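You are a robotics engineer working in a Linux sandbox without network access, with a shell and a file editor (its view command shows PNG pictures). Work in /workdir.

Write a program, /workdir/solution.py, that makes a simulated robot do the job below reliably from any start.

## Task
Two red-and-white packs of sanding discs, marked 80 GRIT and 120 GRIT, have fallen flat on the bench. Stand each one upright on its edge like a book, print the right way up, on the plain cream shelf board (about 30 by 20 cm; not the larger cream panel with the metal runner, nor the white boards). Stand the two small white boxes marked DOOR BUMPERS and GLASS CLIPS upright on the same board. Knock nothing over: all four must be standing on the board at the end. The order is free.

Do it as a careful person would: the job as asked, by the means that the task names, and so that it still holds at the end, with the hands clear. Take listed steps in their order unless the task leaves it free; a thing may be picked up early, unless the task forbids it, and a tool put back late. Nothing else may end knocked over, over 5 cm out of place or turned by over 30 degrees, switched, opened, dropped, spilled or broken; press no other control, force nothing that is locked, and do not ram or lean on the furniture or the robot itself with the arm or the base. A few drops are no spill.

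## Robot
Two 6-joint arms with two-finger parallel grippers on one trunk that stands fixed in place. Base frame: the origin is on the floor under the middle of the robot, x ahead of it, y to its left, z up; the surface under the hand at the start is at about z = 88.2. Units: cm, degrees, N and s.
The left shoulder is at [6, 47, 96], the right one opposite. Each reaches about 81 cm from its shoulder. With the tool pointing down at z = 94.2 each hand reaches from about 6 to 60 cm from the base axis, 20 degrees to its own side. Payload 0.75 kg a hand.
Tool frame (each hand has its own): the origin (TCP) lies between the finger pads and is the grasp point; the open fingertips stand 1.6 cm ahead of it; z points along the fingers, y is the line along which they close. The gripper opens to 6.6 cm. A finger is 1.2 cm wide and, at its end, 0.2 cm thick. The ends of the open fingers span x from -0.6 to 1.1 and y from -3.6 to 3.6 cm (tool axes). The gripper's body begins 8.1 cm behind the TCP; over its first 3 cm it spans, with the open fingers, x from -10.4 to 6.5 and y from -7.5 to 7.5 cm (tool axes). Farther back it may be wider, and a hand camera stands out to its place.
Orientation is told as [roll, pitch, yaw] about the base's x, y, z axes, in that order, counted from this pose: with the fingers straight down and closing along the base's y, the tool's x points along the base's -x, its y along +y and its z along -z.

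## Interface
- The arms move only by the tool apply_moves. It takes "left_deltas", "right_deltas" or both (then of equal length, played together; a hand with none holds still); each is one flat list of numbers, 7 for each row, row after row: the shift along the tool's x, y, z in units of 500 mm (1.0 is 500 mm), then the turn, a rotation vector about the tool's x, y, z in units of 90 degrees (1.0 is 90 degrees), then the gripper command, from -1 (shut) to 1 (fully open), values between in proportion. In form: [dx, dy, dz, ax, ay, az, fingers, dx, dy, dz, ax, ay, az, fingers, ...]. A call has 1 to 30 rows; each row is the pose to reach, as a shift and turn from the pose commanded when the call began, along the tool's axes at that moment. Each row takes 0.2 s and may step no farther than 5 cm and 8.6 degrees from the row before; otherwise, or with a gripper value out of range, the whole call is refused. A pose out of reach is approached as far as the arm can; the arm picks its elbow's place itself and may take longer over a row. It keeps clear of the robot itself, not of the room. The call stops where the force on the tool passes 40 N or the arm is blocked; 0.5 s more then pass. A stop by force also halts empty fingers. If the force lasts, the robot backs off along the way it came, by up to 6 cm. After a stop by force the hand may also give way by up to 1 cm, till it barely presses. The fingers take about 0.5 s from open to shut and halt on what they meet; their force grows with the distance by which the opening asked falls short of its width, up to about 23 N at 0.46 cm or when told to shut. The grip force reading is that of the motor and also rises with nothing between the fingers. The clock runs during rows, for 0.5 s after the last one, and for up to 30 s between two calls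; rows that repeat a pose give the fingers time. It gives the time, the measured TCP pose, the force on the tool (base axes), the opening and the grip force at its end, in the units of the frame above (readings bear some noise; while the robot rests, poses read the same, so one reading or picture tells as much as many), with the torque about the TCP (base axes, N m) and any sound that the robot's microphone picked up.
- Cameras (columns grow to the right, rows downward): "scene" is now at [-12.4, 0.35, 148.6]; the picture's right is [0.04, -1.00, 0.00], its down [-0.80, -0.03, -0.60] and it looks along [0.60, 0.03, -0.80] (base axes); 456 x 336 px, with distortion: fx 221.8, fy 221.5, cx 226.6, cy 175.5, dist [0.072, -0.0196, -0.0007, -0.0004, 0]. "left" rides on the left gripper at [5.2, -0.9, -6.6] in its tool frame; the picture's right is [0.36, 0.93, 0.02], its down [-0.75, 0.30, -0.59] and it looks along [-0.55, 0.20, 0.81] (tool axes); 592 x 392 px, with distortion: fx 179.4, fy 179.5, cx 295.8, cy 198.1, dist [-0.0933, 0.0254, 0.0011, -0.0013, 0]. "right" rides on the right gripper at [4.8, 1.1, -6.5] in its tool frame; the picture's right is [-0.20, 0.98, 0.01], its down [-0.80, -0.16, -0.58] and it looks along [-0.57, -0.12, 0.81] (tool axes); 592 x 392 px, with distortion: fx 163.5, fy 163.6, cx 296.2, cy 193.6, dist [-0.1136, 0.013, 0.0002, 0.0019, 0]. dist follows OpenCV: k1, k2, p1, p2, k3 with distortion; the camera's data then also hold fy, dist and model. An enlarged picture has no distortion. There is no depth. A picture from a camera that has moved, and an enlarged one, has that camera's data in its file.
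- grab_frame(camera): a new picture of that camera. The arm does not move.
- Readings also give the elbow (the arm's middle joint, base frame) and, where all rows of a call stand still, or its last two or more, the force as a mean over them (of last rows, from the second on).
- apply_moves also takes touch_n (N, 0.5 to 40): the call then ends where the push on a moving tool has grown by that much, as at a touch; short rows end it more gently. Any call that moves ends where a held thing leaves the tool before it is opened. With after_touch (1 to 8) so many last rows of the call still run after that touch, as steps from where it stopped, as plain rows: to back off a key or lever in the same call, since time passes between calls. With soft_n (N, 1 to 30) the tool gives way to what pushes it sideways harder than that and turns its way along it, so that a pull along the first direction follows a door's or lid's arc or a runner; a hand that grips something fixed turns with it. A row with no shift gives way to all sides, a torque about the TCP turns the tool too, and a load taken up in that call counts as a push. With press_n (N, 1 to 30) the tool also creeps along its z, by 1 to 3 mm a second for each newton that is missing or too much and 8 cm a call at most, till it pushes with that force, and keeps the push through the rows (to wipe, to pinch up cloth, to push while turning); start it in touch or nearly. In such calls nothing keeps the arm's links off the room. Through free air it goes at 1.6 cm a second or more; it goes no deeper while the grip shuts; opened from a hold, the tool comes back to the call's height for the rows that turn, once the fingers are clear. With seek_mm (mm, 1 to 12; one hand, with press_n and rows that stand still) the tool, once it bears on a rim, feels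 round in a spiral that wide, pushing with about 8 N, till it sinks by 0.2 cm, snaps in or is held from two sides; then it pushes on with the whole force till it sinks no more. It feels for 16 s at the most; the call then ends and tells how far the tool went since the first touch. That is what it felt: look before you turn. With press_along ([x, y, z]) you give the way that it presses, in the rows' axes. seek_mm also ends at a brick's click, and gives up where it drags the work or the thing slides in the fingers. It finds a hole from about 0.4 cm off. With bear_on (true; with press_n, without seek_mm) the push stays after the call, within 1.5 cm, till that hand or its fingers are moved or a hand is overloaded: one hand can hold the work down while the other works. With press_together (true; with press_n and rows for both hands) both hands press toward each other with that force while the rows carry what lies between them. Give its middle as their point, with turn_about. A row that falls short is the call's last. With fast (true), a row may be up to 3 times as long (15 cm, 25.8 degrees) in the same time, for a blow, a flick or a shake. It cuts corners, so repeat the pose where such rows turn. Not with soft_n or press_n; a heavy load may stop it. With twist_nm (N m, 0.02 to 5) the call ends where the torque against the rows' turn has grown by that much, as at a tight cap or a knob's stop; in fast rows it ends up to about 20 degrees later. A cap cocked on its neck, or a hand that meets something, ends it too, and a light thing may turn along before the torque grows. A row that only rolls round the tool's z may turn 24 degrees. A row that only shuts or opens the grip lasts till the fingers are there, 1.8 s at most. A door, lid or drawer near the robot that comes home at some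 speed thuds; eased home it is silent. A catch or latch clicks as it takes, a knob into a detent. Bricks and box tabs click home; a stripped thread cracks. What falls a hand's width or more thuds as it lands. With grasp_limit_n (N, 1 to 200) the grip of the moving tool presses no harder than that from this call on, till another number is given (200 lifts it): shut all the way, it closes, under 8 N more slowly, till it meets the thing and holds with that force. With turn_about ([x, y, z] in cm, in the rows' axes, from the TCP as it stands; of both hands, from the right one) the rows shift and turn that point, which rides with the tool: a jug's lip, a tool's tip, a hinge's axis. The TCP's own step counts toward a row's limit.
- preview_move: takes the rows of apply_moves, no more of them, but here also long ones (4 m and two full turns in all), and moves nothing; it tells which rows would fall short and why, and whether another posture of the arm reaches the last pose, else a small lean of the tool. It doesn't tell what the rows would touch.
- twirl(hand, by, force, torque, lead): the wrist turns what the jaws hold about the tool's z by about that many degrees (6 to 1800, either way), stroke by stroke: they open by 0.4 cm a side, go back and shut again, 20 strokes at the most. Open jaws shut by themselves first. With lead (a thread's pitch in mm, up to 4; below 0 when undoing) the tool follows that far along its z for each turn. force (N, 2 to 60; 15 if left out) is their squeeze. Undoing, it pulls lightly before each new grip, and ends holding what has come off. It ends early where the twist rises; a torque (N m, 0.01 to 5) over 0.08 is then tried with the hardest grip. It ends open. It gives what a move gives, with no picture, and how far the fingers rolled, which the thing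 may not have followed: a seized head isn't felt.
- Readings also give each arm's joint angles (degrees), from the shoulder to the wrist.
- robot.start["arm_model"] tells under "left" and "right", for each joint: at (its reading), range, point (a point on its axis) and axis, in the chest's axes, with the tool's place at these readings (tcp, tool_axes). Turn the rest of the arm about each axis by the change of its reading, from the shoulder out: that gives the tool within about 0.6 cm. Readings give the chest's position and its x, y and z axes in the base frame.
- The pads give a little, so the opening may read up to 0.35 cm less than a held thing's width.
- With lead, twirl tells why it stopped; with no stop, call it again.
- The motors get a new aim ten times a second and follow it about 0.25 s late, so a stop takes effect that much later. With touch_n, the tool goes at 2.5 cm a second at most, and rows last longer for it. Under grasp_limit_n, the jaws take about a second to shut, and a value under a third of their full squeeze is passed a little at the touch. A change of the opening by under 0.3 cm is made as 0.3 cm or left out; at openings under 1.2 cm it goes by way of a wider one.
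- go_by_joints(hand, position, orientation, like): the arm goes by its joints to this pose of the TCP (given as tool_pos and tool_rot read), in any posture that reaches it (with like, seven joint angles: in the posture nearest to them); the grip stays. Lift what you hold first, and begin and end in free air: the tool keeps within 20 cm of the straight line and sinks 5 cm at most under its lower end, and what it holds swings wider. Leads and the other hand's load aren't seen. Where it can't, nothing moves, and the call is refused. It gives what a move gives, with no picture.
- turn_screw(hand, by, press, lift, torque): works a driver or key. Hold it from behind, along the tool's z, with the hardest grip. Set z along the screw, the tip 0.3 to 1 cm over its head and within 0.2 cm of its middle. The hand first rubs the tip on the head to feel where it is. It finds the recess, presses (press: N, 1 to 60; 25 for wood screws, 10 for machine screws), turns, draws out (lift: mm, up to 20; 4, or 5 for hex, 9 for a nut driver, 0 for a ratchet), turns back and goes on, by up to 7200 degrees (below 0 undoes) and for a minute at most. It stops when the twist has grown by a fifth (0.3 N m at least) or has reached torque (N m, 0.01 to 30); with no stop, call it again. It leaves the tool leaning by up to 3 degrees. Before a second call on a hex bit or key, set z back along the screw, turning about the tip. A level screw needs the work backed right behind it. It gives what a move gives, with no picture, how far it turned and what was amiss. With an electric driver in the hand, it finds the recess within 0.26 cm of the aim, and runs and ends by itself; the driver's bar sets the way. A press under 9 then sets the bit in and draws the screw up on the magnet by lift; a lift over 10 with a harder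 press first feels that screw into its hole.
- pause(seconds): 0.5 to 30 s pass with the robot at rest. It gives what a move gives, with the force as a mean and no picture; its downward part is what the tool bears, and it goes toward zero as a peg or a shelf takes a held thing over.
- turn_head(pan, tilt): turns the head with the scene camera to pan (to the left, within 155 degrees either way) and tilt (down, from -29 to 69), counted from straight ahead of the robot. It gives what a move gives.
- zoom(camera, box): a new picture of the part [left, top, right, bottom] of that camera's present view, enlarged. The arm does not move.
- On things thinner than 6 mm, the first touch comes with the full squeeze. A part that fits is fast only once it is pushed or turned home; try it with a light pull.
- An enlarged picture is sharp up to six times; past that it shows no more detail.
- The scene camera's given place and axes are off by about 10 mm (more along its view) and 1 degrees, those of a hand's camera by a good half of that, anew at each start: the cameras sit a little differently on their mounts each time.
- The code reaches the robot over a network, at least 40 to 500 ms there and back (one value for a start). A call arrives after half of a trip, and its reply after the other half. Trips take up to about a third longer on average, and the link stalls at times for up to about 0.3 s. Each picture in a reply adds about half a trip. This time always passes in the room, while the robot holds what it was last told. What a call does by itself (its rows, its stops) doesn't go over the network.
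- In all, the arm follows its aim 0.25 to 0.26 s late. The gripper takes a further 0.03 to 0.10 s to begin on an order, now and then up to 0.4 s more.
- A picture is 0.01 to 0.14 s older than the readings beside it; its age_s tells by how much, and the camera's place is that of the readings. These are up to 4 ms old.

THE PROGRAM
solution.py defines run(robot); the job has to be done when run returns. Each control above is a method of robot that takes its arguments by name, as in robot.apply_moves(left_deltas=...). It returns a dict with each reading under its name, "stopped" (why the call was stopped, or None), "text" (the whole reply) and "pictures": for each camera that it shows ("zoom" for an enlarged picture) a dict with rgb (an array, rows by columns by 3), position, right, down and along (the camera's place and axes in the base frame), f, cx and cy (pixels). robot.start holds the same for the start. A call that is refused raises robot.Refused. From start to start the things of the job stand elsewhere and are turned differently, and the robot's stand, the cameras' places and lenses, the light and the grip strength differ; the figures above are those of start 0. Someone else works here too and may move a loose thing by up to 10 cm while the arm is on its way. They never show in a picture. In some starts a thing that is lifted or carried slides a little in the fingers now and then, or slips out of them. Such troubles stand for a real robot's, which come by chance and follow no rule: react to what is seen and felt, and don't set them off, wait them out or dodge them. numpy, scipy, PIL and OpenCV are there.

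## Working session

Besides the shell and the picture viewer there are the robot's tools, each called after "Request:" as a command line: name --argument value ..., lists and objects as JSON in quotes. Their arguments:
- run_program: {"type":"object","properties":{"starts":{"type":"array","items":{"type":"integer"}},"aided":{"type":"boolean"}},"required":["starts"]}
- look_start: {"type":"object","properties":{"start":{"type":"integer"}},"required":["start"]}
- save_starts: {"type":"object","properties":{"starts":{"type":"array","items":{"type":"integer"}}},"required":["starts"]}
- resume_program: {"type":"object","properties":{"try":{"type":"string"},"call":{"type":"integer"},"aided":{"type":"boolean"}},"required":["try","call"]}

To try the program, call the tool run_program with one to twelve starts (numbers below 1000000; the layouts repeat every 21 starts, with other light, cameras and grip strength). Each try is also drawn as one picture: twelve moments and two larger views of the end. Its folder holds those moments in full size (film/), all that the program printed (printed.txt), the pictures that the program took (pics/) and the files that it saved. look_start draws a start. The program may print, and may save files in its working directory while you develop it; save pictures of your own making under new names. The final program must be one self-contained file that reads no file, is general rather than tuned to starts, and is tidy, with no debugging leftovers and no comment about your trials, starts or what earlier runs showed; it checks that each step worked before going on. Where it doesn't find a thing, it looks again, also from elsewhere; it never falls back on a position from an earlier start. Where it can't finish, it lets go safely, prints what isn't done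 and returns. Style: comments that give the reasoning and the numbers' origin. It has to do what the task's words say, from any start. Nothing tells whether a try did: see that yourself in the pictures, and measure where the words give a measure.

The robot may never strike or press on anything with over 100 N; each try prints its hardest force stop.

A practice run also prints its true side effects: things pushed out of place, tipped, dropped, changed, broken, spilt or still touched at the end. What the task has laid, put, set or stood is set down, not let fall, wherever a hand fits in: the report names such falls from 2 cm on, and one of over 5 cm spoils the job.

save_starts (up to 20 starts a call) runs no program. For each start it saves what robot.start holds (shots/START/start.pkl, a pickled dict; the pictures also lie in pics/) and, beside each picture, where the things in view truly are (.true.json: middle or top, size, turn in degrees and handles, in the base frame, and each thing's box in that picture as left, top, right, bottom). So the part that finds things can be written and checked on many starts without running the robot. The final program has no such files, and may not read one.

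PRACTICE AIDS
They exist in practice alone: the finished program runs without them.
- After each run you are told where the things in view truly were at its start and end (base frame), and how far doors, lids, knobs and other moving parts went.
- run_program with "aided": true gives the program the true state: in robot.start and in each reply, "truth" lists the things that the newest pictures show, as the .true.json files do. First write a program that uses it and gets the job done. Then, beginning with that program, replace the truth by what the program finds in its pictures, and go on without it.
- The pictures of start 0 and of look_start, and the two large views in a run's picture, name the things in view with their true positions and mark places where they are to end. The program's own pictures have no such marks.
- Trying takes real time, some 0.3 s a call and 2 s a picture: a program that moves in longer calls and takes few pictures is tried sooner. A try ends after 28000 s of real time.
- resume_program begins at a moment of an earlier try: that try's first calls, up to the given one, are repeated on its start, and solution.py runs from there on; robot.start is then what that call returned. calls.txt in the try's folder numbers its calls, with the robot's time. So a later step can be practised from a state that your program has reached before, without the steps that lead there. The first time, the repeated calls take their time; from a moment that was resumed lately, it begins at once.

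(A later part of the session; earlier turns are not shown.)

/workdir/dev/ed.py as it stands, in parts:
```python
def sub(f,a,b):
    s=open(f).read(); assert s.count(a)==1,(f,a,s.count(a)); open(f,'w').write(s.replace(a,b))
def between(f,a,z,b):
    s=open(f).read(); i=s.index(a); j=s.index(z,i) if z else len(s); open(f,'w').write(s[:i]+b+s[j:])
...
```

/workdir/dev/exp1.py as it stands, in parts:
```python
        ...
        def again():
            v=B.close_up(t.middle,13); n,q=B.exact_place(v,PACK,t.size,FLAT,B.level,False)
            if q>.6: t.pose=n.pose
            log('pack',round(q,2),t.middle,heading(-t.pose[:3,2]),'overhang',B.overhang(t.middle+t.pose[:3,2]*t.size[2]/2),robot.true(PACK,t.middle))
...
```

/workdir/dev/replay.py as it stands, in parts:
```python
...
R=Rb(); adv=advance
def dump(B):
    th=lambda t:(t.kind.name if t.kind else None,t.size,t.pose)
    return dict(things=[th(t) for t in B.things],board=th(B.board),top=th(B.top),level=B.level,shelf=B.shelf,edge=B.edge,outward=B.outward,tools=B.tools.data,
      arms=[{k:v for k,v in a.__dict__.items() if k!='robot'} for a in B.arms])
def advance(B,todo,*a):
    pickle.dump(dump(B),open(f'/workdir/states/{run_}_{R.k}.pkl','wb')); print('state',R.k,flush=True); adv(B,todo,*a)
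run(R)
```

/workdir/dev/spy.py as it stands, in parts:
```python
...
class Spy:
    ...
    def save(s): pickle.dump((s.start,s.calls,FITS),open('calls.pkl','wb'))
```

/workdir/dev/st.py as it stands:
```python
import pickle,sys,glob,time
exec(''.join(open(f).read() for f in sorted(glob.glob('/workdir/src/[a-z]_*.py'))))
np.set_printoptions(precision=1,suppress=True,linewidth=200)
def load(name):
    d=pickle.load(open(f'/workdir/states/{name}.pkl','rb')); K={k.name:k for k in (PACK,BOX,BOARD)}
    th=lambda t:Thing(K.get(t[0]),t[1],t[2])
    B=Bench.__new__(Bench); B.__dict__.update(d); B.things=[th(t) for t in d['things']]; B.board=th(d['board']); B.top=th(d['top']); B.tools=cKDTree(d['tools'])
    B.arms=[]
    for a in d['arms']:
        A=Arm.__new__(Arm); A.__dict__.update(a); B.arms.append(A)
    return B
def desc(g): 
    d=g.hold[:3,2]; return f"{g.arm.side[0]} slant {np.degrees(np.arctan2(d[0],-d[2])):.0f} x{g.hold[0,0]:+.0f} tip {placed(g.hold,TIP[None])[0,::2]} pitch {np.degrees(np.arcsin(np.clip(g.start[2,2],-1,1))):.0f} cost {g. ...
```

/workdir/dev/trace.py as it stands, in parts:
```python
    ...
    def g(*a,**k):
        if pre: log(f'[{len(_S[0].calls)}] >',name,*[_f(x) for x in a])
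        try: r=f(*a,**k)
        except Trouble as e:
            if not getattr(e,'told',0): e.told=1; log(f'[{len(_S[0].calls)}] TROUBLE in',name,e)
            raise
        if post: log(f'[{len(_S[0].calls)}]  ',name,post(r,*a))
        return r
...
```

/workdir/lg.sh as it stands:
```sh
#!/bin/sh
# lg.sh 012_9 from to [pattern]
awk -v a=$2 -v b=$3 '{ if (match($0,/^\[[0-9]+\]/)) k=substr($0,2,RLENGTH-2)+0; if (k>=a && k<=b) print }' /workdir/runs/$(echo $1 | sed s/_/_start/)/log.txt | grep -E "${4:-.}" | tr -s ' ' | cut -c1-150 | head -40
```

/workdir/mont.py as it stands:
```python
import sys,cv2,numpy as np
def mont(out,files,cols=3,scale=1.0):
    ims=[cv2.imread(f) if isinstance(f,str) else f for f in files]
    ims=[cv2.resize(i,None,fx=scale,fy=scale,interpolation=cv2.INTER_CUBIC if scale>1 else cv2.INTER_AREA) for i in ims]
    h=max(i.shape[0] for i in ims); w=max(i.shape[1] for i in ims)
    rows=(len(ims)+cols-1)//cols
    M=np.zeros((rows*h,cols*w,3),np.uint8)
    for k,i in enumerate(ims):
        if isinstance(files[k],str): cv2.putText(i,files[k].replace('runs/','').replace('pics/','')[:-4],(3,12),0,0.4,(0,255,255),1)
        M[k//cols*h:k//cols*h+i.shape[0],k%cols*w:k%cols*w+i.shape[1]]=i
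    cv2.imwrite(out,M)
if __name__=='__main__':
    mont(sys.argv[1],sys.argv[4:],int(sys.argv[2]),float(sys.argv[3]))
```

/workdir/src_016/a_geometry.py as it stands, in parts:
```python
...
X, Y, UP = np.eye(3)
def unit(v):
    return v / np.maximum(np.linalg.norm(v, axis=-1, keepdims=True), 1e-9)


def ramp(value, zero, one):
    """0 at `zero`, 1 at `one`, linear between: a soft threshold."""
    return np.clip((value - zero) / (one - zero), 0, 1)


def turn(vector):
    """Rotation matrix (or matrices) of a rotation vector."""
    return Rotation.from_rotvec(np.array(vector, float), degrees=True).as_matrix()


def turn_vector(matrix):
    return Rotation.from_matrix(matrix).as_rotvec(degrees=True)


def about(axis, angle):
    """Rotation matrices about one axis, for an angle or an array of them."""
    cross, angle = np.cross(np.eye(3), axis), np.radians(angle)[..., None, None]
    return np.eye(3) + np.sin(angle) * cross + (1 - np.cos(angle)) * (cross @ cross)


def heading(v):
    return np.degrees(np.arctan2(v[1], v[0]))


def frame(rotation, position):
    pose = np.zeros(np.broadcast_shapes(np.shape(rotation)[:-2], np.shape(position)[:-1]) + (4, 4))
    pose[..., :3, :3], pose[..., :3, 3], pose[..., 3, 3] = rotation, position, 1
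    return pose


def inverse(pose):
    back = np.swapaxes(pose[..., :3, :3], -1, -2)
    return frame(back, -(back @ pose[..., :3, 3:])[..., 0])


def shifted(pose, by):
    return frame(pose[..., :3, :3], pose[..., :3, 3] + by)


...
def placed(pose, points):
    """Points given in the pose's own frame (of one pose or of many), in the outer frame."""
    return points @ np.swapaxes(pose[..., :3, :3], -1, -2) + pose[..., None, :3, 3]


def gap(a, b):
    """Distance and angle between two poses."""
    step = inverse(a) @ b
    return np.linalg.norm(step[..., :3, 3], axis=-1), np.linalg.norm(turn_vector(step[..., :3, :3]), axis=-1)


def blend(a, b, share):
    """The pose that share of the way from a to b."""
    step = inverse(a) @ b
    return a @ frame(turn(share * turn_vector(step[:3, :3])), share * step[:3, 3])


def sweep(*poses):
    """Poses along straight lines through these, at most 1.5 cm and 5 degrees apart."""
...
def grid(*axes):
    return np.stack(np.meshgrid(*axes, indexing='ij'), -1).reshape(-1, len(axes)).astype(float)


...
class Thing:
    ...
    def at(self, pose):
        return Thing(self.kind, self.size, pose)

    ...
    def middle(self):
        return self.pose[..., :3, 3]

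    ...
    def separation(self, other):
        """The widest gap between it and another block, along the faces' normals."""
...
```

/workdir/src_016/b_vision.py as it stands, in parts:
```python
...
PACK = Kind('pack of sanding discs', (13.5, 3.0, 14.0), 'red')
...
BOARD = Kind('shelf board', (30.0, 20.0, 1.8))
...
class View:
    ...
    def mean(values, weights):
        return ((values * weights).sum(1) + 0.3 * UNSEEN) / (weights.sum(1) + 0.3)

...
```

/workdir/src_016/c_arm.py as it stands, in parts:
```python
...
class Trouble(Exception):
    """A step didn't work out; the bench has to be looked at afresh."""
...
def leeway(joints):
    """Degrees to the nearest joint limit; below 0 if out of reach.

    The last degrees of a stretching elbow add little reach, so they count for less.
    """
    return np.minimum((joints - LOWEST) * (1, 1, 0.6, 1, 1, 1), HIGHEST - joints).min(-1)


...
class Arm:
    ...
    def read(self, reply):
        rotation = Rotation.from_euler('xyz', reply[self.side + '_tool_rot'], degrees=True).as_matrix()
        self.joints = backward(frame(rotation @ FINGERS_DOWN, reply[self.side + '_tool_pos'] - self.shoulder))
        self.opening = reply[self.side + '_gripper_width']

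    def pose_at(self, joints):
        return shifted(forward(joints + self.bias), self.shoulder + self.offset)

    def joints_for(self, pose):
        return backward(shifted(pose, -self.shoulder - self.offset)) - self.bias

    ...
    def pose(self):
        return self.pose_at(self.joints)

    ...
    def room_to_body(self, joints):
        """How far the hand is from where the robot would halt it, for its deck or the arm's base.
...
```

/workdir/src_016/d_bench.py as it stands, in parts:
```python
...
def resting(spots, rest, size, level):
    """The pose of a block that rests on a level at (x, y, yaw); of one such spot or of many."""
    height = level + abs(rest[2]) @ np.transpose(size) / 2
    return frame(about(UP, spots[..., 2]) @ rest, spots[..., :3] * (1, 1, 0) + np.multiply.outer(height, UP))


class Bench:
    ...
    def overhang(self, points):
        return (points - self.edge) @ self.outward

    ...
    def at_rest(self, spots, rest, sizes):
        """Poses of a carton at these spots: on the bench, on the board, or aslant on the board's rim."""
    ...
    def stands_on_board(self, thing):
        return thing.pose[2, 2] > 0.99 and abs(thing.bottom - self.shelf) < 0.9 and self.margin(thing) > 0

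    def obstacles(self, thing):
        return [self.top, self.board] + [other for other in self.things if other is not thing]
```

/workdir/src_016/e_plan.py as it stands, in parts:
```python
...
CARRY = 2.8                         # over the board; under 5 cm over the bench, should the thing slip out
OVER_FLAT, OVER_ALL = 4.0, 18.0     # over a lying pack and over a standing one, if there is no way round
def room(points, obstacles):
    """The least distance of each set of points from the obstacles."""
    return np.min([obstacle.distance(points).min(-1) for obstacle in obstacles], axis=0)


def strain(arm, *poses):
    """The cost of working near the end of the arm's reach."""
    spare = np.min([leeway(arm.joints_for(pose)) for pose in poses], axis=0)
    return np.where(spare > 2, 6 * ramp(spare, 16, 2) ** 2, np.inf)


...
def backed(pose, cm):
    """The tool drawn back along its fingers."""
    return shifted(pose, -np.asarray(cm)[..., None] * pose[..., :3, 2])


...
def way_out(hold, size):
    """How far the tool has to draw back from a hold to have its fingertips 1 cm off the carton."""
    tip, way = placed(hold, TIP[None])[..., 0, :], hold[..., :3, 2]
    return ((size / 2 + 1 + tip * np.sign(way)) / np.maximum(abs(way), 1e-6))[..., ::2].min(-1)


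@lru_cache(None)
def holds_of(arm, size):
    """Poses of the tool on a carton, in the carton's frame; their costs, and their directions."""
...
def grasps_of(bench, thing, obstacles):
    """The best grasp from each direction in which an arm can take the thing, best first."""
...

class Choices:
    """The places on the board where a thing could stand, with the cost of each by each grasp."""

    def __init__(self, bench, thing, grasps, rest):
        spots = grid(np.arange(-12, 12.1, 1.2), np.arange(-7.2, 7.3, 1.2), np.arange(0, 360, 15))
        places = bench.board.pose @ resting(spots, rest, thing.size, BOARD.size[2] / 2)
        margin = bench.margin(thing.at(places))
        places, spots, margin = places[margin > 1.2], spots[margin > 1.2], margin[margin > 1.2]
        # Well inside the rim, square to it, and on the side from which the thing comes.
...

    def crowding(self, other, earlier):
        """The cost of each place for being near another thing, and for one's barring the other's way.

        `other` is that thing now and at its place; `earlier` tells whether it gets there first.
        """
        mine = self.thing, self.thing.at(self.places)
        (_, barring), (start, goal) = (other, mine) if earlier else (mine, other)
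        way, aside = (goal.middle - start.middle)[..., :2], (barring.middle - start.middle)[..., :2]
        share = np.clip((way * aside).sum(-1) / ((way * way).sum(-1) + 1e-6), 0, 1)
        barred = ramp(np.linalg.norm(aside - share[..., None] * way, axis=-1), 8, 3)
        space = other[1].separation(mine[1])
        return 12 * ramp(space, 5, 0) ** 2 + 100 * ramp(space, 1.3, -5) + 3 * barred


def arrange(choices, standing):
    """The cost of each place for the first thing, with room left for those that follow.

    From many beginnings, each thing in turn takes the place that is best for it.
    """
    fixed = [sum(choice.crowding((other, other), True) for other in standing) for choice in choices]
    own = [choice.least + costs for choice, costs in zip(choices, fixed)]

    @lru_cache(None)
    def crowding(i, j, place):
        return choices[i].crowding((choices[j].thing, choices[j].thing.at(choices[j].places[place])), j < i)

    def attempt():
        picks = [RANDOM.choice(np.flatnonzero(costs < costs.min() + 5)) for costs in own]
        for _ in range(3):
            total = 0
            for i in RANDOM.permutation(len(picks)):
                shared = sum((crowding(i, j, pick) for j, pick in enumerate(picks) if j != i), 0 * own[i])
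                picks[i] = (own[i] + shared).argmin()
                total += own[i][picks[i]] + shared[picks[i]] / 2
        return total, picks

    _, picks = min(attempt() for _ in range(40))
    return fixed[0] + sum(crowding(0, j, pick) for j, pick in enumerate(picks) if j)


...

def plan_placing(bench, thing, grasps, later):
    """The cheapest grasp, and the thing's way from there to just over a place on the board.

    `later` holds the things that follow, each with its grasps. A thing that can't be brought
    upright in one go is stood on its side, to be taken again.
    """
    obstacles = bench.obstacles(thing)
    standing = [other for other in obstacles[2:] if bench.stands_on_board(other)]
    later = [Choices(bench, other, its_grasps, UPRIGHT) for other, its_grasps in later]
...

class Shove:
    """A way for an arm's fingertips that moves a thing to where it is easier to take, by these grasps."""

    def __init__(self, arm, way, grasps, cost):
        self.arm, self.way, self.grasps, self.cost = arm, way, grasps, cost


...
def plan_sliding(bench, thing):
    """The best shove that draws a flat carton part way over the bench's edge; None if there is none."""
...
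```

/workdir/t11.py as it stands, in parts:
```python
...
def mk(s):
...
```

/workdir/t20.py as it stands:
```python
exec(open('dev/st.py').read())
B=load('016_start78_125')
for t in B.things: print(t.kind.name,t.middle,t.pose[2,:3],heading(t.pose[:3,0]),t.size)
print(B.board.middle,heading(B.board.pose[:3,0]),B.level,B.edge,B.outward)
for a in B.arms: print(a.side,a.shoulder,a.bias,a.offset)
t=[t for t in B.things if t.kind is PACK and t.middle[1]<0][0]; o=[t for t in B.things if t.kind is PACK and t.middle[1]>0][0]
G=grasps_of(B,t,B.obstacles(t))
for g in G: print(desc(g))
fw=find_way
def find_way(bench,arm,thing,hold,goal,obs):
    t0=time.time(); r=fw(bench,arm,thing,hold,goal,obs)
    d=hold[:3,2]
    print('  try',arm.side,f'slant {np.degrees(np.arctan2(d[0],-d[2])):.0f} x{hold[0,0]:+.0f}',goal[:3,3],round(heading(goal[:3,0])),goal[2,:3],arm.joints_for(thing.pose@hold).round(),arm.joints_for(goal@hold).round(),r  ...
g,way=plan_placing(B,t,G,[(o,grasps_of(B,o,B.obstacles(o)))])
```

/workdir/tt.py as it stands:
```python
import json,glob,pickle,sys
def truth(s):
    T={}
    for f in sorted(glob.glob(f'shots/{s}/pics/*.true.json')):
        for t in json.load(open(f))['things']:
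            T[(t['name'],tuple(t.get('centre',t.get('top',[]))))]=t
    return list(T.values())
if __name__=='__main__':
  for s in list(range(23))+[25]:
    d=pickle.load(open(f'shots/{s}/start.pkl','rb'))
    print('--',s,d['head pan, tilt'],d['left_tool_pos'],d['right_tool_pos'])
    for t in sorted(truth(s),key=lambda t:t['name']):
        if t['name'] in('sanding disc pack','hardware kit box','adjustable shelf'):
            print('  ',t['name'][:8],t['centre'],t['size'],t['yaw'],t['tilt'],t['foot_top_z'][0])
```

```bash
cd /workdir && cat > t21.py <<'EOF'
exec(open('dev/st.py').read())
B=load('016_start78_125')
t=[t for t in B.things if t.kind is PACK and t.middle[1]<0][0]; obstacles=B.obstacles(t)
G=grasps_of(B,t,obstacles); g=[g for g in G if desc(g).startswith('r slant 49 x-1')][0]; arm=g.arm; hold=g.hold
goal=frame(about(UP,94.8),(48.5,-2.4,97.6)); thing=t.at(g.start)
floor=thing.at(goal).bottom; start=shifted(thing.pose,(floor-thing.bottom)*UP)
def rep(n,poses):
    poses=shifted(poses,np.outer(floor-thing.at(poses).bottom,UP)); q=arm.joints_for(poses@hold)
    print(n,'sep',np.array([o.separation(thing.at(poses)).min() for o in obstacles]),'lee',leeway(q).min().round(),q[leeway(q).argmin()].round(),'dq',abs(np.diff(q,axis=0)).max().round(),'body',arm.room_to_body(q).min().round(1),'hand',np.array([room(placed(poses@hold,arm.hand),[o]).min() for o in obstacles]))
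rep('direct',sweep(start,goal))
for yaw in range(-150,180,30):
    rep(yaw,sweep(start,frame(about(UP,yaw)@goal[:3,:3],(47,-20,97.6)),goal))
q=np.linspace(arm.joints_for(start@hold),arm.joints_for(goal@hold),40)
P=arm.pose_at(q)@inverse(hold); rep('joint',P); print(P[::4,:3,3])
print([o.separation(thing.at(goal)) for o in obstacles])
EOF
python3 t21.py; ./lg.sh 016_78 83 106 'fit_near|set_down|plan_pl|grip'
```

```text
direct sep [ 4.5  2.8 21.2  5.9  2.6] lee -19.0 [  52.   58.   11.  -27.  144. -124.] dq 19.0 body 7.4 hand [ 3.2  8.4 23.2  7.7  3.1]
-150 sep [ 4.5  2.8 21.2  4.6  1.3] lee -5.0 [  63.   21.   99.  -69.   95. -179.] dq 353.0 body 7.1 hand [ 3.2 11.5 30.1  7.7  3.1]
-120 sep [ 4.5  2.8 21.2  4.7  1.7] lee -6.0 [ 64.  16. 109. -78.  88. 180.] dq 354.0 body 6.8 hand [ 3.2 11.5 30.1  7.7  3.1]
-90 sep [ 4.5  2.8 21.2  4.9  2.3] lee -4.0 [ 63.  10. 121. -90.  80. 178.] dq 354.0 body 6.8 hand [ 3.2 11.5 30.1  7.7  3.1]
-60 sep [ 4.5  2.8 21.2  5.4  3.3] lee -6.0 [  59.    2.  133. -110.   69.  180.] dq 356.0 body 6.7 hand [ 3.2 11.5 30.1  7.7  3.1]
-30 sep [ 4.5  2.8 21.2  5.9  4.9] lee -1.0 [  34.   -9.  140. -175.   37. -161.] dq 349.0 body 6.6 hand [ 3.2 11.5 30.1  7.7  3.1]
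0 sep [ 4.5  2.8 21.2  5.9  5. ] lee -19.0 [  46.   55.   11.  -25.  144. -126.] dq 13.0 body 7.4 hand [ 3.2  9.1 25.5  7.7  3.1]
30 sep [ 4.5  2.8 21.2  5.9  5. ] lee -22.0 [  41.   54.   11.  -14.  147. -132.] dq 16.0 body 7.4 hand [ 3.2  9.9 26.3  7.7  3.1]
60 sep [ 4.5  2.8 21.2  5.9  4.9] lee -25.0 [  37.   55.   11.   -3.  150. -140.] dq 13.0 body 7.4 hand [ 3.2 10.7 26.9  7.7  3.1]
90 sep [ 4.5  2.8 21.2  5.9  4.5] lee -30.0 [  32.   58.   11.   12.  155. -148.] dq 357.0 body 7.4 hand [ 3.2 11.4 27.5  7.7  3.1]
120 sep [ 4.5  2.8 21.2  5.9  3.9] lee -35.0 [ 34.  61.  11.  -2. 160. 178.] dq 356.0 body 7.4 hand [ 3.2 11.5 28.3  7.7  3.1]
150 sep [ 4.5  2.8 21.2  5.9  3. ] lee -35.0 [ 38.  61.  11.  -6. 160. 174.] dq 354.0 body 7.4 hand [ 3.2 11.5 29.4  7.7  3.1]
joint sep [ 4.5  2.8 21.2  5.9  5. ] lee -9.0 [ 42.  41.  28.  14. 112. -77.] dq 4.0 body 7.4 hand [ 3.2 11.5 29.4  7.7  3.1]
[[ 42.9 -23.5  92.8]
 [ 42.9 -25.3  89.9]
 [ 42.4 -25.9  87.1]
 [ 41.7 -25.1  84.7]
 [ 41.2 -23.   83. ]
 [ 41.1 -19.9  82.2]
 [ 41.5 -16.   82.8]
 [ 42.6 -11.8  84.7]
 [ 44.4  -7.8  88.1]
 [ 46.6  -4.3  93. ]]
[np.float64(4.54881183973815), np.float64(2.7561454902482105), np.float64(21.15024889701288), np.float64(5.87602320721577), np.float64(4.973844299008966)]
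[83] fit_near hand small watch_held/carry support 0.70 [-0.13 0.21 -0.04] [ 0.3 1.5 -0.1]
[84] fit_near scene small look_at/watch_held support 0.98 [-0.05 0.11 -0.35] [-0.4 0.5 -0.2]
[85] fit_near scene shelf look_at/follow support 0.97 [-0. -0. -0.] [-0. 0. 0.]
[85] plan_placing (<left slant 56 tip [0.12 1.21] pitch 89 cost 0.0>, arr(16, 4, 4))
[88] fit_near hand small watch_held/carry support 0.66 [ 0.08 1.56 -2.31] [-1.9 -0.8 -2.4]
[89] fit_near scene small look_at/watch_held support 0.47 [-0.2 2.06 -2.58] [ 3.1 -0.2 0.3]
[90] fit_near scene shelf look_at/follow support 0.94 [ 0.01 -0.01 0. ] [ 0. -0. -0.]
[91] > set_down left <small [57.34 6.84 96.91] yaw -85.2 up [-0. 0. 1.]>
[99] grip F [-12.2, 6.0, -3.0] w 6.6
[103] fit_near scene shelf look_at/follow support 0.94 [-0. -0.01 0. ] [ 0. -0. -0.]
[104] fit_near scene pack look_at/follow support 0.98 [ 0. 0. -0.] [-0. -0. 0.]
[105] fit_near scene pack look_at/follow support 0.97 [-0. -0.01 0. ] [ 0. -0. -0.]
[106] fit_near scene small look_at/follow support 1.00 [-0.38 4.48 0. ] [ 0. -0.1 -0.4]
```

```bash
cd /workdir && cat > t22.py <<'EOF'
import sys; sys.argv=sys.argv[:1]
from t11 import *
import t11
def blendv(a,b,share):
    step=inverse(a)@b; return a@frame(turn(share*turn_vector(step[...,:3,:3])),share*step[...,:3,3])
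out=[]; rs=np.random.default_rng(0)
for s in (0,1,2,5,8,11,15,17):
    B=mk(s)
    if B is None: continue
    for t in B.things:
        obs=[B.top,B.board]
        if t.kind is PACK:
            sh=plan_sliding(B,t)
            if not sh: continue
            t=t.at(shifted(t.pose,(sh.way[-1]-sh.way[0])[:3,3]))
        G=grasps_of(B,t,obs)
        if not G: continue
        C=Choices(B,t,G,UPRIGHT); idx=np.argwhere(C.costs<14)
        for g,p in idx[rs.permutation(len(idx))[:25]]:
            gr=G[g]; arm=gr.arm; goal=shifted(C.places[p],CARRY*UP)
            q0,q1=arm.joints_for(gr.entry),arm.joints_for(goal@gr.hold); qm=arm.joints_for(shifted(blendv(gr.start,C.places[p],.5),CARRY*UP)@gr.hold)
            w=find_way(B,arm,t.at(gr.start),gr.hold,goal,obs)
            out.append((t.kind is PACK,abs(q1-q0).max(),(abs(qm-q0)+abs(q1-qm)).max(),leeway(qm),w is not None,0 if w is None else len(w)))
o=np.array(out,float); np.save('v/proxy.npy',o)
for k in (0,1):
  for lo,hi in((0,60),(60,120),(120,180),(180,240),(240,300),(300,900)):
    print(k,lo,hi,[ (int(m.sum()),o[m,4].mean().round(2) if m.any() else None, o[m&(o[:,4]>0),5].mean().round() if (m&(o[:,4]>0)).any() else None) for m in [(o[:,0]==k)&(o[:,2]>=lo)&(o[:,2]<hi)&c for c in (o[:,3]>2,o[:,3]<=2)]])
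EOF
time python3 t22.py 2>&1 | sed 's/np.float64//g'
```

```text
0 0 60 [(153, (1.0), (20.0)), (0, None, None)]
0 60 120 [(55, (1.0), (22.0)), (0, None, None)]
0 120 180 [(25, (0.96), (28.0)), (2, (1.0), (36.0))]
0 180 240 [(27, (0.33), (30.0)), (2, (1.0), (22.0))]
0 240 300 [(15, (0.07), (38.0)), (1, (0.0), None)]
0 300 900 [(50, (0.16), (48.0)), (20, (0.15), (43.0))]
1 0 60 [(11, (1.0), (35.0)), (0, None, None)]
1 60 120 [(120, (1.0), (37.0)), (9, (0.89), (54.0))]
1 120 180 [(48, (1.0), (33.0)), (10, (0.7), (54.0))]
1 180 240 [(31, (0.94), (45.0)), (4, (0.75), (53.0))]
1 240 300 [(29, (0.62), (52.0)), (0, None, None)]
1 300 900 [(119, (0.6), (57.0)), (19, (0.16), (55.0))]
real	2m4.750s
user	2m2.064s
sys	0m2.523s
```

```bash
cd /workdir && cat dev/ed.py && cat > e1.py <<'EOF'
exec(open('dev/ed.py').read())
sub(A,'''    """The pose that share of the way from a to b."""
    step = inverse(a) @ b
    return a @ frame(turn(share * turn_vector(step[:3, :3])), share * step[:3, 3])''','''    """The pose that share of the way from a to b."""
    step = inverse(a) @ b
    return a @ frame(turn(share * turn_vector(step[..., :3, :3])), share * step[..., :3, 3])''')
between(E,'class Choices:','    def crowding(self, other, earlier):','''def carrying_costs(thing, grasps, places):
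    """The cost of bringing a thing by each of these grasps to each of these places."""
    costs = np.zeros((len(grasps), len(places)))
    for grasp, row in zip(grasps, costs):
        arm, tool = grasp.arm, places @ grasp.hold
        midway = arm.joints_for(shifted(blend(grasp.start, places, 0.5), CARRY * UP) @ grasp.hold)
        swing = (abs(midway - arm.joints_for(grasp.entry)) + abs(arm.joints_for(tool) - midway)).max(1)
        # Where the straight way takes a joint past its stop, there is a long way round at best.
        row += (grasp.cost + swing / 150 + 3 * ramp(swing, 180, 300) + 3 * (leeway(midway) < 2)
                + strain(arm, tool, shifted(tool, CARRY * UP), backed(tool, way_out(grasp.hold, thing.size))))
    return costs


class Choices:
    """The places on the board where a thing could stand, with the cost of each by each grasp."""

    def __init__(self, bench, thing, grasps, obstacles):
        spots = grid(np.arange(-12, 12.1, 1.2), np.arange(-7.2, 7.3, 1.2), np.arange(0, 360, 15))
        places = bench.board.pose @ resting(spots, UPRIGHT, thing.size, BOARD.size[2] / 2)
        margin = bench.margin(thing.at(places))
        self.thing, self.places, spots, margin = thing, places[margin > 1.2], spots[margin > 1.2], margin[margin > 1.2]
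        # Well inside the rim, square to it, on the side from which the thing comes, and clear of what is there.
        self.costs = (4 * ramp(margin, 3.2, 1) ** 2 + 0.4 * (spots[:, 2] % 90 > 0)
                      + 0.06 * np.linalg.norm(self.places[:, :3, 3] - thing.middle, axis=1)
                      + sum(self.crowding((other, other), True) for other in obstacles[2:] if bench.margin(other) > 0)
                      + carrying_costs(thing, grasps, self.places))
        self.least = self.costs.min(0, initial=60)

''')
between(E,'def arrange(choices, standing):','    @lru_cache(None)\n    def crowding(i, j','''def arrange(choices):
    """What each place for the first thing costs those that follow it.

    From many beginnings, each thing in turn takes the place that is best for it.
    """
    own = [choice.least for choice in choices]

''')
sub(E,'return fixed[0] + sum(crowding(0, j, pick)','return sum(crowding(0, j, pick)')
between(E,'def plan_placing(bench, thing, grasps, later):','class Shove:','''def cheapest_way(bench, thing, grasps, places, costs):
    """The cheapest of these grasps and places between which there is a way; None if there is none.

    Gives the grasp, and the thing's poses from there to just over the place.
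    """
    obstacles = bench.obstacles(thing)
    space = np.min([other.separation(thing.at(places)) for other in obstacles[2:]], axis=0, initial=9)
    costs = np.where(space > 1, costs, np.inf)
    for grasp, row in zip(grasps, costs):
        hand = room(placed(places[row < np.inf] @ grasp.hold, grasp.arm.hand[::3]), obstacles[1:])
        row[row < np.inf] += np.where(hand > 1.2, 3 * ramp(hand, 3, 1.2) ** 2, np.inf)
    for height in CARRY, OVER_FLAT, OVER_ALL:
        left = costs.copy()
        for _ in range(min(40, np.isfinite(left).sum())):
            g, p = np.unravel_index(left.argmin(), left.shape)
            grasp, place = grasps[g], places[p]
            leaving = backed(place @ grasp.hold, np.linspace(0, way_out(grasp.hold, thing.size), 4))
            if room(placed(leaving, grasp.arm.hand), obstacles).min() > 1.2:
                way = find_way(bench, grasp.arm, thing.at(grasp.start), grasp.hold,
                               shifted(place, height * UP), obstacles)
                if way is not None:
                    return grasp, np.concatenate([way, sweep(way[-1], shifted(place, CARRY * UP))[2:]])
            # What is much like this choice would likely fail in the same way.
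            alike = gap(place, places)[0] < 3
            left += 0.7 * alike
            left[g] += 0.3 + 2 * alike
            left[g, p] = np.inf
    return None


def plan_standing_nearby(bench, thing, grasps):
    """A grasp and a way that stand a thing about where it is, but so that a new hold can bring it to the board."""
    obstacles = bench.obstacles(thing)
    spots = grid(np.arange(-9, 10, 3), np.arange(-9, 10, 3), np.arange(0, 360, 15)) + thing.middle * (1, 1, 0)
    places = np.vstack([bench.at_rest(spots, rest, thing.size) for rest in (UPRIGHT, ON_SIDE, ON_SIDE.T)])
    there = thing.at(places)
    level = (bench.board.separation(there) > 1.5) | (bench.margin(there) > 1.2)
    places = places[level & (bench.overhang(there.corners).max(1) < -3) & (bench.overhang(there.middle) < -6)]
    # Only the spot that it covers is known to be bare, so the nearer the better.
    costs = carrying_costs(thing, grasps, places) + 0.4 * gap(thing.pose, places)[0]
    least, onward = costs.min(0, initial=np.inf), np.full(len(places), np.inf)
    while np.isfinite(least).any() and np.isfinite(onward).sum() < 8:
        p = least.argmin()
        there = thing.at(places[p])
        onward[p] = Choices(bench, there, grasps_of(bench, there, obstacles), obstacles).costs.min(initial=np.inf)
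        least[gap(there.pose, places)[1] < 25] = np.inf      # the next one is to be turned otherwise
    return cheapest_way(bench, thing, grasps, places, costs + onward)


def plan_placing(bench, thing, grasps, later):
    """The cheapest grasp, and the thing's way from there to just over a place on the board.

    `later` holds the things that follow, each with its grasps. A thing that can't be brought
    there upright in one go is stood nearby, to be taken again.
    """
    choices = [Choices(bench, each, its_grasps, bench.obstacles(each)) for each, its_grasps in [(thing, grasps), *later]]
    plan = (cheapest_way(bench, thing, grasps, choices[0].places, choices[0].costs + arrange(choices))
            or plan_standing_nearby(bench, thing, grasps))
    if plan is None:
        raise Trouble('there is no way to bring it onto the board')
    return plan


''')
EOF
python3 e1.py && sed -i 's/^for g in G: print(desc(g))$//' t20.py && cat >> t20.py <<'EOF'
print(desc(g),way[-1][:3,3],heading(way[-1][:3,0]),way[-1][2,:3],time.process_time())
t.pose=shifted(way[-1],-CARRY*UP)
g,way=plan_placing(B,t,grasps_of(B,t,B.obstacles(t)),[(o,grasps_of(B,o,B.obstacles(o)))])
print(desc(g),way[-1][:3,3],heading(way[-1][:3,0]),way[-1][2,:3],time.process_time())
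EOF
python3 t20.py | tail -8
```

```text
def sub(f,a,b):
    s=open(f).read(); assert s.count(a)==1,(f,a,s.count(a)); open(f,'w').write(s.replace(a,b))
def between(f,a,z,b):
    s=open(f).read(); i=s.index(a); j=s.index(z,i) if z else len(s); open(f,'w').write(s[:i]+b+s[j:])
A,V,C,D,E,F=['/workdir/src/'+n+'.py' for n in 'a_geometry b_vision c_arm d_bench e_plan f_job'.split()]
  try right slant -56 x+1 [ 50.4   3.8 112.8] -100 [-0.  0.  1.] [ 14.  26. 148. 132.  86.  98.] [ 40.  45.  11.  33.  80. -33.] False 0.3
  try right slant -56 x+1 [ 48.4  -1.2 112.8] -85 [-0.  0.  1.] [ 14.  26. 148. 132.  86.  98.] [ 33.  45.  11.  46.  92. -47.] False 0.3
  try right slant -56 x+1 [ 50.3   5.  112.8] -100 [-0.  0.  1.] [ 14.  26. 148. 132.  86.  98.] [ 41.  46.  11.  32.  80. -33.] False 0.3
  try right slant -56 x+1 [ 48.3   0.  112.8] -85 [-0.  0.  1.] [ 14.  26. 148. 132.  86.  98.] [ 35.  45.  11.  46.  91. -46.] False 0.3
  try right slant 14 x+1 [ 45.8 -20.5  95.9] 105 [0. 0. 1.] [ 65.  22. 130. -99.  75.  59.] [ 28.  22.  69.  13.  89. 102.] True 0.1
r slant 14 x+1 tip [0.  3.4] pitch 12 cost 1.2 [ 45.8 -20.5  95.9] 105.0 [0. 0. 1.] 15.068567534
  try left slant -77 x+0 [47.8  6.  97.6] 95 [ 0. -0.  1.] [ -55.   50.   60. -108.   16.  112.] [-26.  21. 103. -96.  53. 121.] True 0.2
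l slant -77 x+0 tip [2.4 1.6] pitch 90 cost 5.2 [47.8  6.  97.6] 94.8329262634294 [ 0. -0.  1.] 16.160537254
```

```bash
cd /workdir && cat > e2.py <<'EOF'
exec(open('dev/ed.py').read())
between(E,'        self.thing, self.places, spots, margin = thing,','    def crowding(self, other, earlier):','''        places, spots, margin = places[margin > 1.2], spots[margin > 1.2], margin[margin > 1.2]
        self.thing, self.places = thing, places
        # Well inside the rim, square to it, on the side from which the thing comes, and clear of what is there.
        own = (4 * ramp(margin, 3.2, 1) ** 2 + 0.4 * (spots[:, 2] % 90 > 0)
               + 0.06 * np.linalg.norm(places[:, :3, 3] - thing.middle, axis=1)
               + sum(self.crowding((other, other), True) for other in obstacles[2:] if bench.stands_on_board(other)))
        carrying = carrying_costs(thing, grasps, places)
        self.costs, self.least = own + carrying, own + carrying.min(0, initial=30)

''')
EOF
python3 e2.py && cat > t23.py <<'EOF'
# stress test of the planner: t23.py seed layouts...
import sys; args=sys.argv[1:]
exec(open('t11.py').read().split("if __name__")[0])
rs=np.random.default_rng(int(args[0]))
for s in map(int,args[1:]):
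    B=mk(s) or mk(s+21)
    if B is None: print(s,'incomplete'); continue
    common=rs.normal(size=3)*(1,.7,.7)
    for a in B.arms: a.offset=common+rs.normal(size=3)*.6; a.bias=rs.normal(size=6)*[.6,.3,.3,1,2.5,1.5]
    for t in B.things:
        k=1+rs.normal()*.02; b=t.bottom; t.size=t.size*k; t.pose=shifted(t.pose,(b-t.bottom)*UP)
    shoves=Counter(); notes=[]
    def slide(B,t,s): notes.append('slide'); t.pose=shifted(t.pose,(s.way[-1]-s.way[0])[:3,3])
    def push_round(B,t,s): notes.append('push'); t.pose=s.grasps[0].start if s.grasps else t.pose
    def stand_on_board(B,t,G,later):
        g,way=plan_placing(B,t,G,later); place=shifted(way[-1],-CARRY*UP); done=[o for o in B.things if B.stands_on_board(o) and o is not t]
        notes.append(f"{t.kind.name[0]}{g.arm.side[0]} c{g.cost:.1f} sp{leeway(g.arm.joints_for(way@g.hold)).min():.0f} n{len(way)}{' HIGH' if way[:,2,3].max()>105 else ''} g{min([o.separation(t.at(place)) for o in done]+[9]):.1f} m{B.margin(t.at(place)):.1f}{'' if B.stands_on_board(t.at(place)) else ' NEARBY'}")
        d=unit((place@g.hold)[:3,2]*(1,1,0))*np.linalg.norm((place@g.hold)[:2,2])
        t.pose=shifted(place,rs.normal(size=3)*(.4,.4,0)+d*3*(rs.random()<.08))
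    for r in range(16):
        todo=sorted((t for t in B.things if not B.stands_on_board(t)),key=lambda t:(t.kind is PACK,-shoves[t],-t.middle[0]))
        if not todo: break
        try: advance(B,todo,shoves,Counter())
        except Trouble as e: notes.append('TROUBLE')
    print(s,'FAIL' if todo else '',' | '.join(notes),flush=True)
EOF
(OMP_NUM_THREADS=1 python3 t23.py 1 15 15 15 15 15 15 2 2 2 5 5 5 11 11 11 > v/s1.txt 2>&1 &) ; OMP_NUM_THREADS=1 timeout 560 python3 t23.py 2 0 1 3 4 6 7 8 9 10 12 13 14 16 17 18 19 20 > v/s2.txt 2>&1; cat v/s1.txt v/s2.txt
```

```text
15  sr c2.2 sp14 n17 g9.0 m1.4 | sl c3.6 sp12 n18 g4.7 m6.2 | slide | pl c7.3 sp5 n28 g3.7 m1.4 | slide | pl c1.9 sp15 n34 g4.0 m1.6
15  sr c2.5 sp14 n17 g9.0 m1.5 | push | sl c2.4 sp13 n18 g4.2 m4.9 | slide | pl c6.3 sp6 n30 g3.5 m2.6 | slide | pl c1.5 sp15 n35 g4.8 m1.6
15  sr c2.4 sp10 n18 g9.0 m2.7 | push | sl c2.0 sp13 n17 g3.8 m4.9 | slide | pl c5.6 sp4 n28 g4.4 m2.6 | slide | pl c1.9 sp17 n37 g3.5 m1.6
15 FAIL sr c1.9 sp12 n23 g9.0 m3.3 | push | sl c0.9 sp15 n15 g5.0 m2.7 | slide | pr c1.9 sp2 n54 g1.6 m1.4 | slide | pl c1.1 sp19 n40 g7.4 m-17.4 NEARBY | pl c0.0 sp25 n2 g7.3 m-17.3 NEARBY | pl c0.0 sp25 n2 g7.5 m-17.5 NEARBY | pl c0.0 sp25 n2 g7.5 m-17.5 NEARBY | pl c0.0 sp25 n2 g7.6 m-17.6 NEARBY | pl c0.0 sp25 n2 g7.1 m-17.1 NEARBY | pl c0.0 sp25 n2 g7.2 m-17.2 NEARBY | pl c0.0 sp25 n2 g7.5 m-17.5 NEARBY | pl c0.0 sp25 n2 g6.9 m-16.9 NEARBY | pl c0.0 sp24 n2 g7.2 m-17.2 NEARBY
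15 FAIL sr c2.4 sp15 n22 g9.0 m2.8 | push | sl c1.5 sp15 n15 g4.7 m3.0 | slide | pr c0.8 sp7 n36 g9.0 m-21.9 NEARBY | pr c0.1 sp18 n5 g9.0 m-23.3 NEARBY | pr c0.2 sp19 n2 g9.0 m-23.0 NEARBY | pr c0.2 sp19 n2 g9.0 m-23.0 NEARBY | pr c0.3 sp19 n2 g9.0 m-23.7 NEARBY | pr c0.3 sp19 n2 g9.0 m-23.5 NEARBY | pr c0.3 sp19 n2 g9.0 m-23.8 NEARBY | pr c0.2 sp20 n2 g9.0 m-24.4 NEARBY | pr c0.2 sp20 n2 g9.0 m-24.2 NEARBY | pr c0.1 sp20 n2 g9.0 m-24.7 NEARBY | pr c0.1 sp20 n2 g9.0 m-25.1 NEARBY | pr c0.1 sp20 n2 g9.0 m-23.8 NEARBY
15  sr c2.0 sp14 n18 g9.0 m2.7 | sl c2.3 sp14 n19 g6.0 m2.7 | slide | pl c5.4 sp5 n30 g3.4 m1.4 | slide | pl c1.9 sp19 n38 g4.4 m2.5
2  push | sl c3.1 sp12 n15 g9.0 m2.5 | sr c0.9 sp17 n16 g4.3 m3.1 | slide | pr c1.8 sp23 n36 g5.0 m1.6 | slide | pr c2.3 sp8 n27 g3.2 m1.4
2  push | sl c3.5 sp11 n15 g9.0 m2.6 | sr c0.9 sp16 n16 g4.9 m3.1 | slide | pr c1.8 sp25 n37 g4.5 m2.6 | slide | pr c2.8 sp4 n29 g3.7 m1.4
2  sl c4.5 sp9 n16 g9.0 m2.9 | sr c0.6 sp16 n17 g5.9 m3.0 | slide | pr c1.8 sp27 n34 g5.7 m2.8 | slide | pr c2.9 sp3 n28 g3.9 m1.4
5  push | sl c1.3 sp14 n21 g9.0 m3.3 | sr c0.4 sp16 n19 g4.9 m3.0 | pl c5.0 sp18 n35 g5.4 m3.3 | slide | pr c2.9 sp12 n55 g3.1 m1.2
5  push | sl c1.6 sp15 n21 g9.0 m3.2 | sr c0.4 sp14 n18 g5.6 m1.7 | slide | pl c2.4 sp17 n34 g5.9 m3.5 | slide | pr c4.2 sp11 n29 g3.1 m1.2
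5  push | sl c1.9 sp7 n20 g9.0 m2.8 | sr c0.4 sp14 n40 g5.7 m1.5 | slide | pl c1.9 sp24 n33 g5.7 m2.7 | slide | pr c2.3 sp15 n34 g3.4 m1.4
11  push | sl c3.2 sp12 n21 g9.0 m4.0 | sr c0.2 sp27 n19 g4.8 m1.9 | slide | pr c5.8 sp9 n48 g3.8 m2.6 | slide | pr c2.2 sp2 n29 g4.4 m2.8
11 FAIL push | sr c5.4 sp11 n20 g9.0 m3.6 | sr c0.0 sp24 n19 g4.4 m3.1 | TROUBLE | TROUBLE | TROUBLE | TROUBLE | TROUBLE | TROUBLE | TROUBLE | TROUBLE | TROUBLE | TROUBLE | TROUBLE | TROUBLE | TROUBLE
11  push | sl c3.6 sp11 n20 g9.0 m2.7 | sr c0.0 sp24 n21 g5.5 m2.9 | slide | pr c2.8 sp22 n31 g5.1 m2.8 | slide | pr c5.9 sp6 n27 g4.9 m2.8
0  sl c0.4 sp15 n23 g9.0 m2.6 | sr c2.4 sp25 n18 g3.8 m2.5 | slide | pr c1.8 sp19 n38 g4.7 m2.6 | slide | pl c1.9 sp15 n33 g4.8 m1.4
1  sl c0.9 sp14 n22 g9.0 m5.3 | sr c7.1 sp38 n12 g3.4 m1.9 | slide | pl c1.2 sp14 n37 g4.8 m3.4 | slide | pr c1.5 sp17 n53 g3.3 m1.2
3  sl c0.9 sp14 n20 g9.0 m3.2 | sr c0.9 sp18 n16 g3.8 m2.8 | slide | pl c1.0 sp13 n33 g3.4 m1.5 | slide | pr c2.4 sp3 n59 g3.1 m1.3
4  sl c0.4 sp14 n26 g9.0 m2.8 | sr c0.4 sp28 n16 g5.0 m2.9 | slide | pl c1.2 sp11 n34 g4.7 m2.8 | slide | pr c2.1 sp22 n29 g3.9 m2.8
6  sl c0.9 sp14 n16 g9.0 m1.9 | sr c0.2 sp15 n32 g4.9 m3.0 | slide | pr c1.5 sp15 n38 g2.7 m1.2 | slide | pl c3.6 sp15 n49 g3.9 m1.4
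7  sl c3.6 sp10 n25 g9.0 m1.9 | sr c0.6 sp15 n21 g5.1 m2.3 | slide | pl c1.6 sp12 n38 g4.4 m1.4 | slide | pl c1.7 sp2 n24 g3.3 m2.5
8  push | sl c1.5 sp13 n22 g9.0 m2.8 | sr c0.1 sp19 n21 g4.5 m2.8 | slide | pl c0.8 sp20 n39 g9.0 m-28.8 NEARBY | pl c2.7 sp3 n28 g5.2 m2.0 | slide | pr c0.9 sp9 n50 g4.3 m2.6
9 FAIL push | sl c1.6 sp14 n20 g9.0 m1.8 | sr c0.2 sp8 n28 g4.9 m4.0 | pr c4.9 sp16 n31 g4.8 m2.8 | slide | TROUBLE | TROUBLE | TROUBLE | TROUBLE | TROUBLE | TROUBLE | TROUBLE | TROUBLE | TROUBLE | TROUBLE | TROUBLE
10  sl c1.0 sp14 n18 g9.0 m2.2 | sr c1.8 sp13 n13 g4.3 m1.9 | slide | pl c1.1 sp8 n44 g9.0 m2.7 | slide | pl c1.9 sp3 n30 g3.3 m3.0
12  sl c2.1 sp12 n19 g9.0 m2.9 | sr c0.1 sp17 n22 g6.4 m3.0 | slide | pl c2.7 sp14 n31 g3.3 m1.3 | slide | pr c1.4 sp25 n34 g4.6 m1.5
13  sl c4.8 sp9 n23 g9.0 m3.1 | sr c0.4 sp17 n21 g5.7 m3.2 | slide | pr c1.7 sp19 n34 g4.7 m2.3 | slide | pl c1.7 sp11 n50 g3.4 m1.2
14  sl c0.4 sp16 n18 g9.0 m1.7 | sr c0.2 sp15 n14 g9.0 m2.2 | slide | pr c2.7 sp8 n28 g4.4 m3.3 | slide | pr c2.9 sp13 n37 g3.6 m2.4
16  sr c1.6 sp12 n16 g9.0 m2.0 | sl c1.2 sp16 n19 g4.5 m5.3 | slide | pl c4.3 sp7 n27 g3.9 m2.5 | slide | pl c1.9 sp21 n40 g5.2 m2.7
17  sl c1.2 sp15 n17 g9.0 m2.8 | sr c0.9 sp3 n41 g5.0 m2.9 | slide | pr c1.6 sp13 n38 g3.8 m2.6 | slide | pl c1.7 sp19 n35 g5.3 m2.7
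```

```bash
cd /workdir && python3 - <<'EOF'
s=open('t23.py').read()
s=s.replace("rs=np.random.default_rng(int(args[0]))\nfor s in map(int,args[1:]):","""def dump(B):
    th=lambda t:(t.kind.name if t.kind else None,t.size,t.pose)
    return dict(things=[th(t) for t in B.things],board=th(B.board),top=th(B.top),level=B.level,shelf=B.shelf,edge=B.edge,outward=B.outward,tools=B.tools.data,
      arms=[{k:v for k,v in a.__dict__.items() if k!='robot'} for a in B.arms])
rs=np.random.default_rng(int(args[0]))
for n_,s in enumerate(map(int,args[1:])):""")
s=s.replace("        except Trouble as e: notes.append('TROUBLE')","""        except Trouble as e: notes.append('TROUBLE')
        if sum('TROUBLE' in x or 'NEARBY' in x for x in notes)>2: pickle.dump(dump(B),open(f'states/x{args[0]}_{n_}_{s}.pkl','wb')); break""")
open('t23.py','w').write(s)
EOF
(OMP_NUM_THREADS=1 timeout 570 python3 t23.py 3 15 15 15 15 15 15 15 15 11 11 11 11 11 11 11 11 > v/s1.txt 2>&1 &) ; OMP_NUM_THREADS=1 timeout 560 python3 t23.py 2 0 1 3 4 6 7 8 9 9 9 9 9 9 9 8 8 8 8 > v/s2.txt 2>&1; grep -hE 'FAIL|NEARBY' v/s1.txt v/s2.txt; wc -l v/s?.txt; ls states
```

```text
15 FAIL sr c2.0 sp13 n22 g9.0 m3.0 | sl c2.7 sp11 n14 g4.9 m3.0 | slide | pr c0.8 sp15 n32 g9.0 m-22.0 NEARBY | pr c0.1 sp19 n5 g9.0 m-23.3 NEARBY | pr c0.6 sp18 n5 g9.0 m-22.2 NEARBY
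15 FAIL sr c2.5 sp14 n21 g9.0 m3.8 | sl c2.8 sp11 n14 g4.4 m3.0 | slide | pr c1.6 sp16 n34 g9.0 m-18.9 NEARBY | pr c0.1 sp21 n2 g9.0 m-19.2 NEARBY | pr c0.1 sp20 n2 g9.0 m-18.4 NEARBY
8  push | sl c1.5 sp13 n22 g9.0 m2.8 | sr c0.1 sp19 n21 g4.5 m2.8 | slide | pl c0.8 sp20 n39 g9.0 m-28.8 NEARBY | pl c2.7 sp3 n28 g5.2 m2.0 | slide | pr c0.9 sp9 n50 g4.3 m2.6
9 FAIL push | sl c1.6 sp14 n20 g9.0 m1.8 | sr c0.2 sp8 n28 g4.9 m4.0 | pr c4.9 sp16 n31 g4.8 m2.8 | slide | TROUBLE | TROUBLE | TROUBLE
9  push | sl c1.7 sp13 n24 g9.0 m2.8 | sr c0.6 sp19 n27 g5.0 m2.9 NEARBY | sl c0.7 sp19 n3 g5.0 m2.9 | slide | pr c1.9 sp15 n30 g4.8 m2.7 | slide | pl c2.1 sp19 n39 g5.3 m2.7
  16 v/s1.txt
  18 v/s2.txt
  34 total
016_start78_107.pkl
016_start78_12.pkl
016_start78_125.pkl
016_start78_164.pkl
016_start78_51.pkl
016_start78_68.pkl
x2_7_9.pkl
x3_1_15.pkl
x3_6_15.pkl
```

```bash
cd /workdir && cat > t24.py <<'EOF'
exec(open('dev/st.py').read())
from mont import mont
ims=[]
for n in sys.argv[1:]:
    B=load(n); print(n,B.board.middle,B.edge,[(a.offset,a.bias) for a in B.arms])
    im=np.full((340,460,3),255,np.uint8); px=lambda p:np.int32(np.c_[230-4*p[:,1],345-4*p[:,0]])
    def poly(t,c): cv2.polylines(im,[cv2.convexHull(px(t.corners))],True,c,1,cv2.LINE_AA)
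    poly(B.board,(0,0,0)); poly(B.top,(0,0,0))
    for a in B.arms: cv2.circle(im,tuple(px(a.shoulder[None]+a.offset)[0]),220,(200,200,200)); cv2.circle(im,tuple(px(a.shoulder[None]+a.offset)[0]),5,(0,0,0))
    for t in B.things:
        poly(t,(0,0,200) if t.kind is PACK else (0,150,0))
        if not B.stands_on_board(t):
            G=grasps_of(B,t,B.obstacles(t)); C=Choices(B,t,G,B.obstacles(t)); print('  ',t.middle,t.pose[2,:3],len(G),[desc(g) for g in G[:2]],C.costs.min(initial=99).round(1),{a:sum(g.arm.side==a for g in G) for a in('left','right')})
            for p in np.argsort(C.least)[:3]: poly(t.at(C.places[p]),(255,180,180))
    ims.append(im)
mont('v/a.png',ims,3)
EOF
python3 t24.py x2_7_9 x3_1_15 x3_6_15
```

```text
x2_7_9 [40.   3.  88.1] [28.8 32.7 87.2] [(array([0.3, 0.9, 1.9]), array([ 0.2, -0.3, -0.6, -0.8,  1.9,  2.4])), (array([0.9, 0.5, 1.3]), array([ 0.9,  0.4, -0.2, -0. , -2.5,  2.2]))]
   [31.6 26.8 88.7] [0. 1. 0.] 6 ['r slant -42 x+1 tip [3.8 3.7] pitch 26 cost 9.9', 'r slant -49 x+1 tip [2.5 4.5] pitch 26 cost 9.9'] 16.7 {'left': 0, 'right': 6}
x3_1_15 [54.   5.9 88.2] [34.3 30.7 87.3] [(array([0.1, 1.7, 0.4]), array([-0.6,  0.2,  0.2, -0.2, -2. ,  0.3])), (array([-1.5,  1.4,  0.8]), array([-1. ,  0. , -0.3,  0.8, -5.1, -1.4]))]
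   [38.7 31.1 88.7] [0. 1. 0.] 26 ['l slant 0 x-1 tip [0.  5.1] pitch 12 cost 3.5', 'l slant -14 x-1 tip [0.  5.1] pitch 12 cost 3.5'] 10.5 {'left': 25, 'right': 1}
   [ 47.5 -26.4  94.1] [0. 0. 1.] 30 ['r slant -14 x-1 tip [0.  1.8] pitch 90 cost 0.1', 'r slant -7 x-1 tip [0.  1.8] pitch 90 cost 0.1'] 7.5 {'left': 0, 'right': 30}
x3_6_15 [54.   5.9 88.2] [34.3 30.7 87.3] [(array([0. , 1.2, 0.4]), array([ 0. , -0.3, -0.2,  0.6,  2.5,  1.1])), (array([1.5, 0.5, 0.5]), array([ 0.5,  0.2, -0. ,  0.7,  3.2,  0.4]))]
   [38.7 31.1 88.7] [0. 1. 0.] 22 ['l slant 0 x-1 tip [0. 5.] pitch 19 cost 3.7', 'l slant -7 x+1 tip [0. 5.] pitch 19 cost 3.7'] 10.8 {'left': 22, 'right': 0}
   [ 47.6 -22.   94. ] [0. 0. 1.] 30 ['r slant -14 x-1 tip [0.  1.7] pitch 90 cost 0.2', 'r slant -21 x-1 tip [0.  1.7] pitch 90 cost 0.2'] 7.1 {'left': 0, 'right': 30}
```

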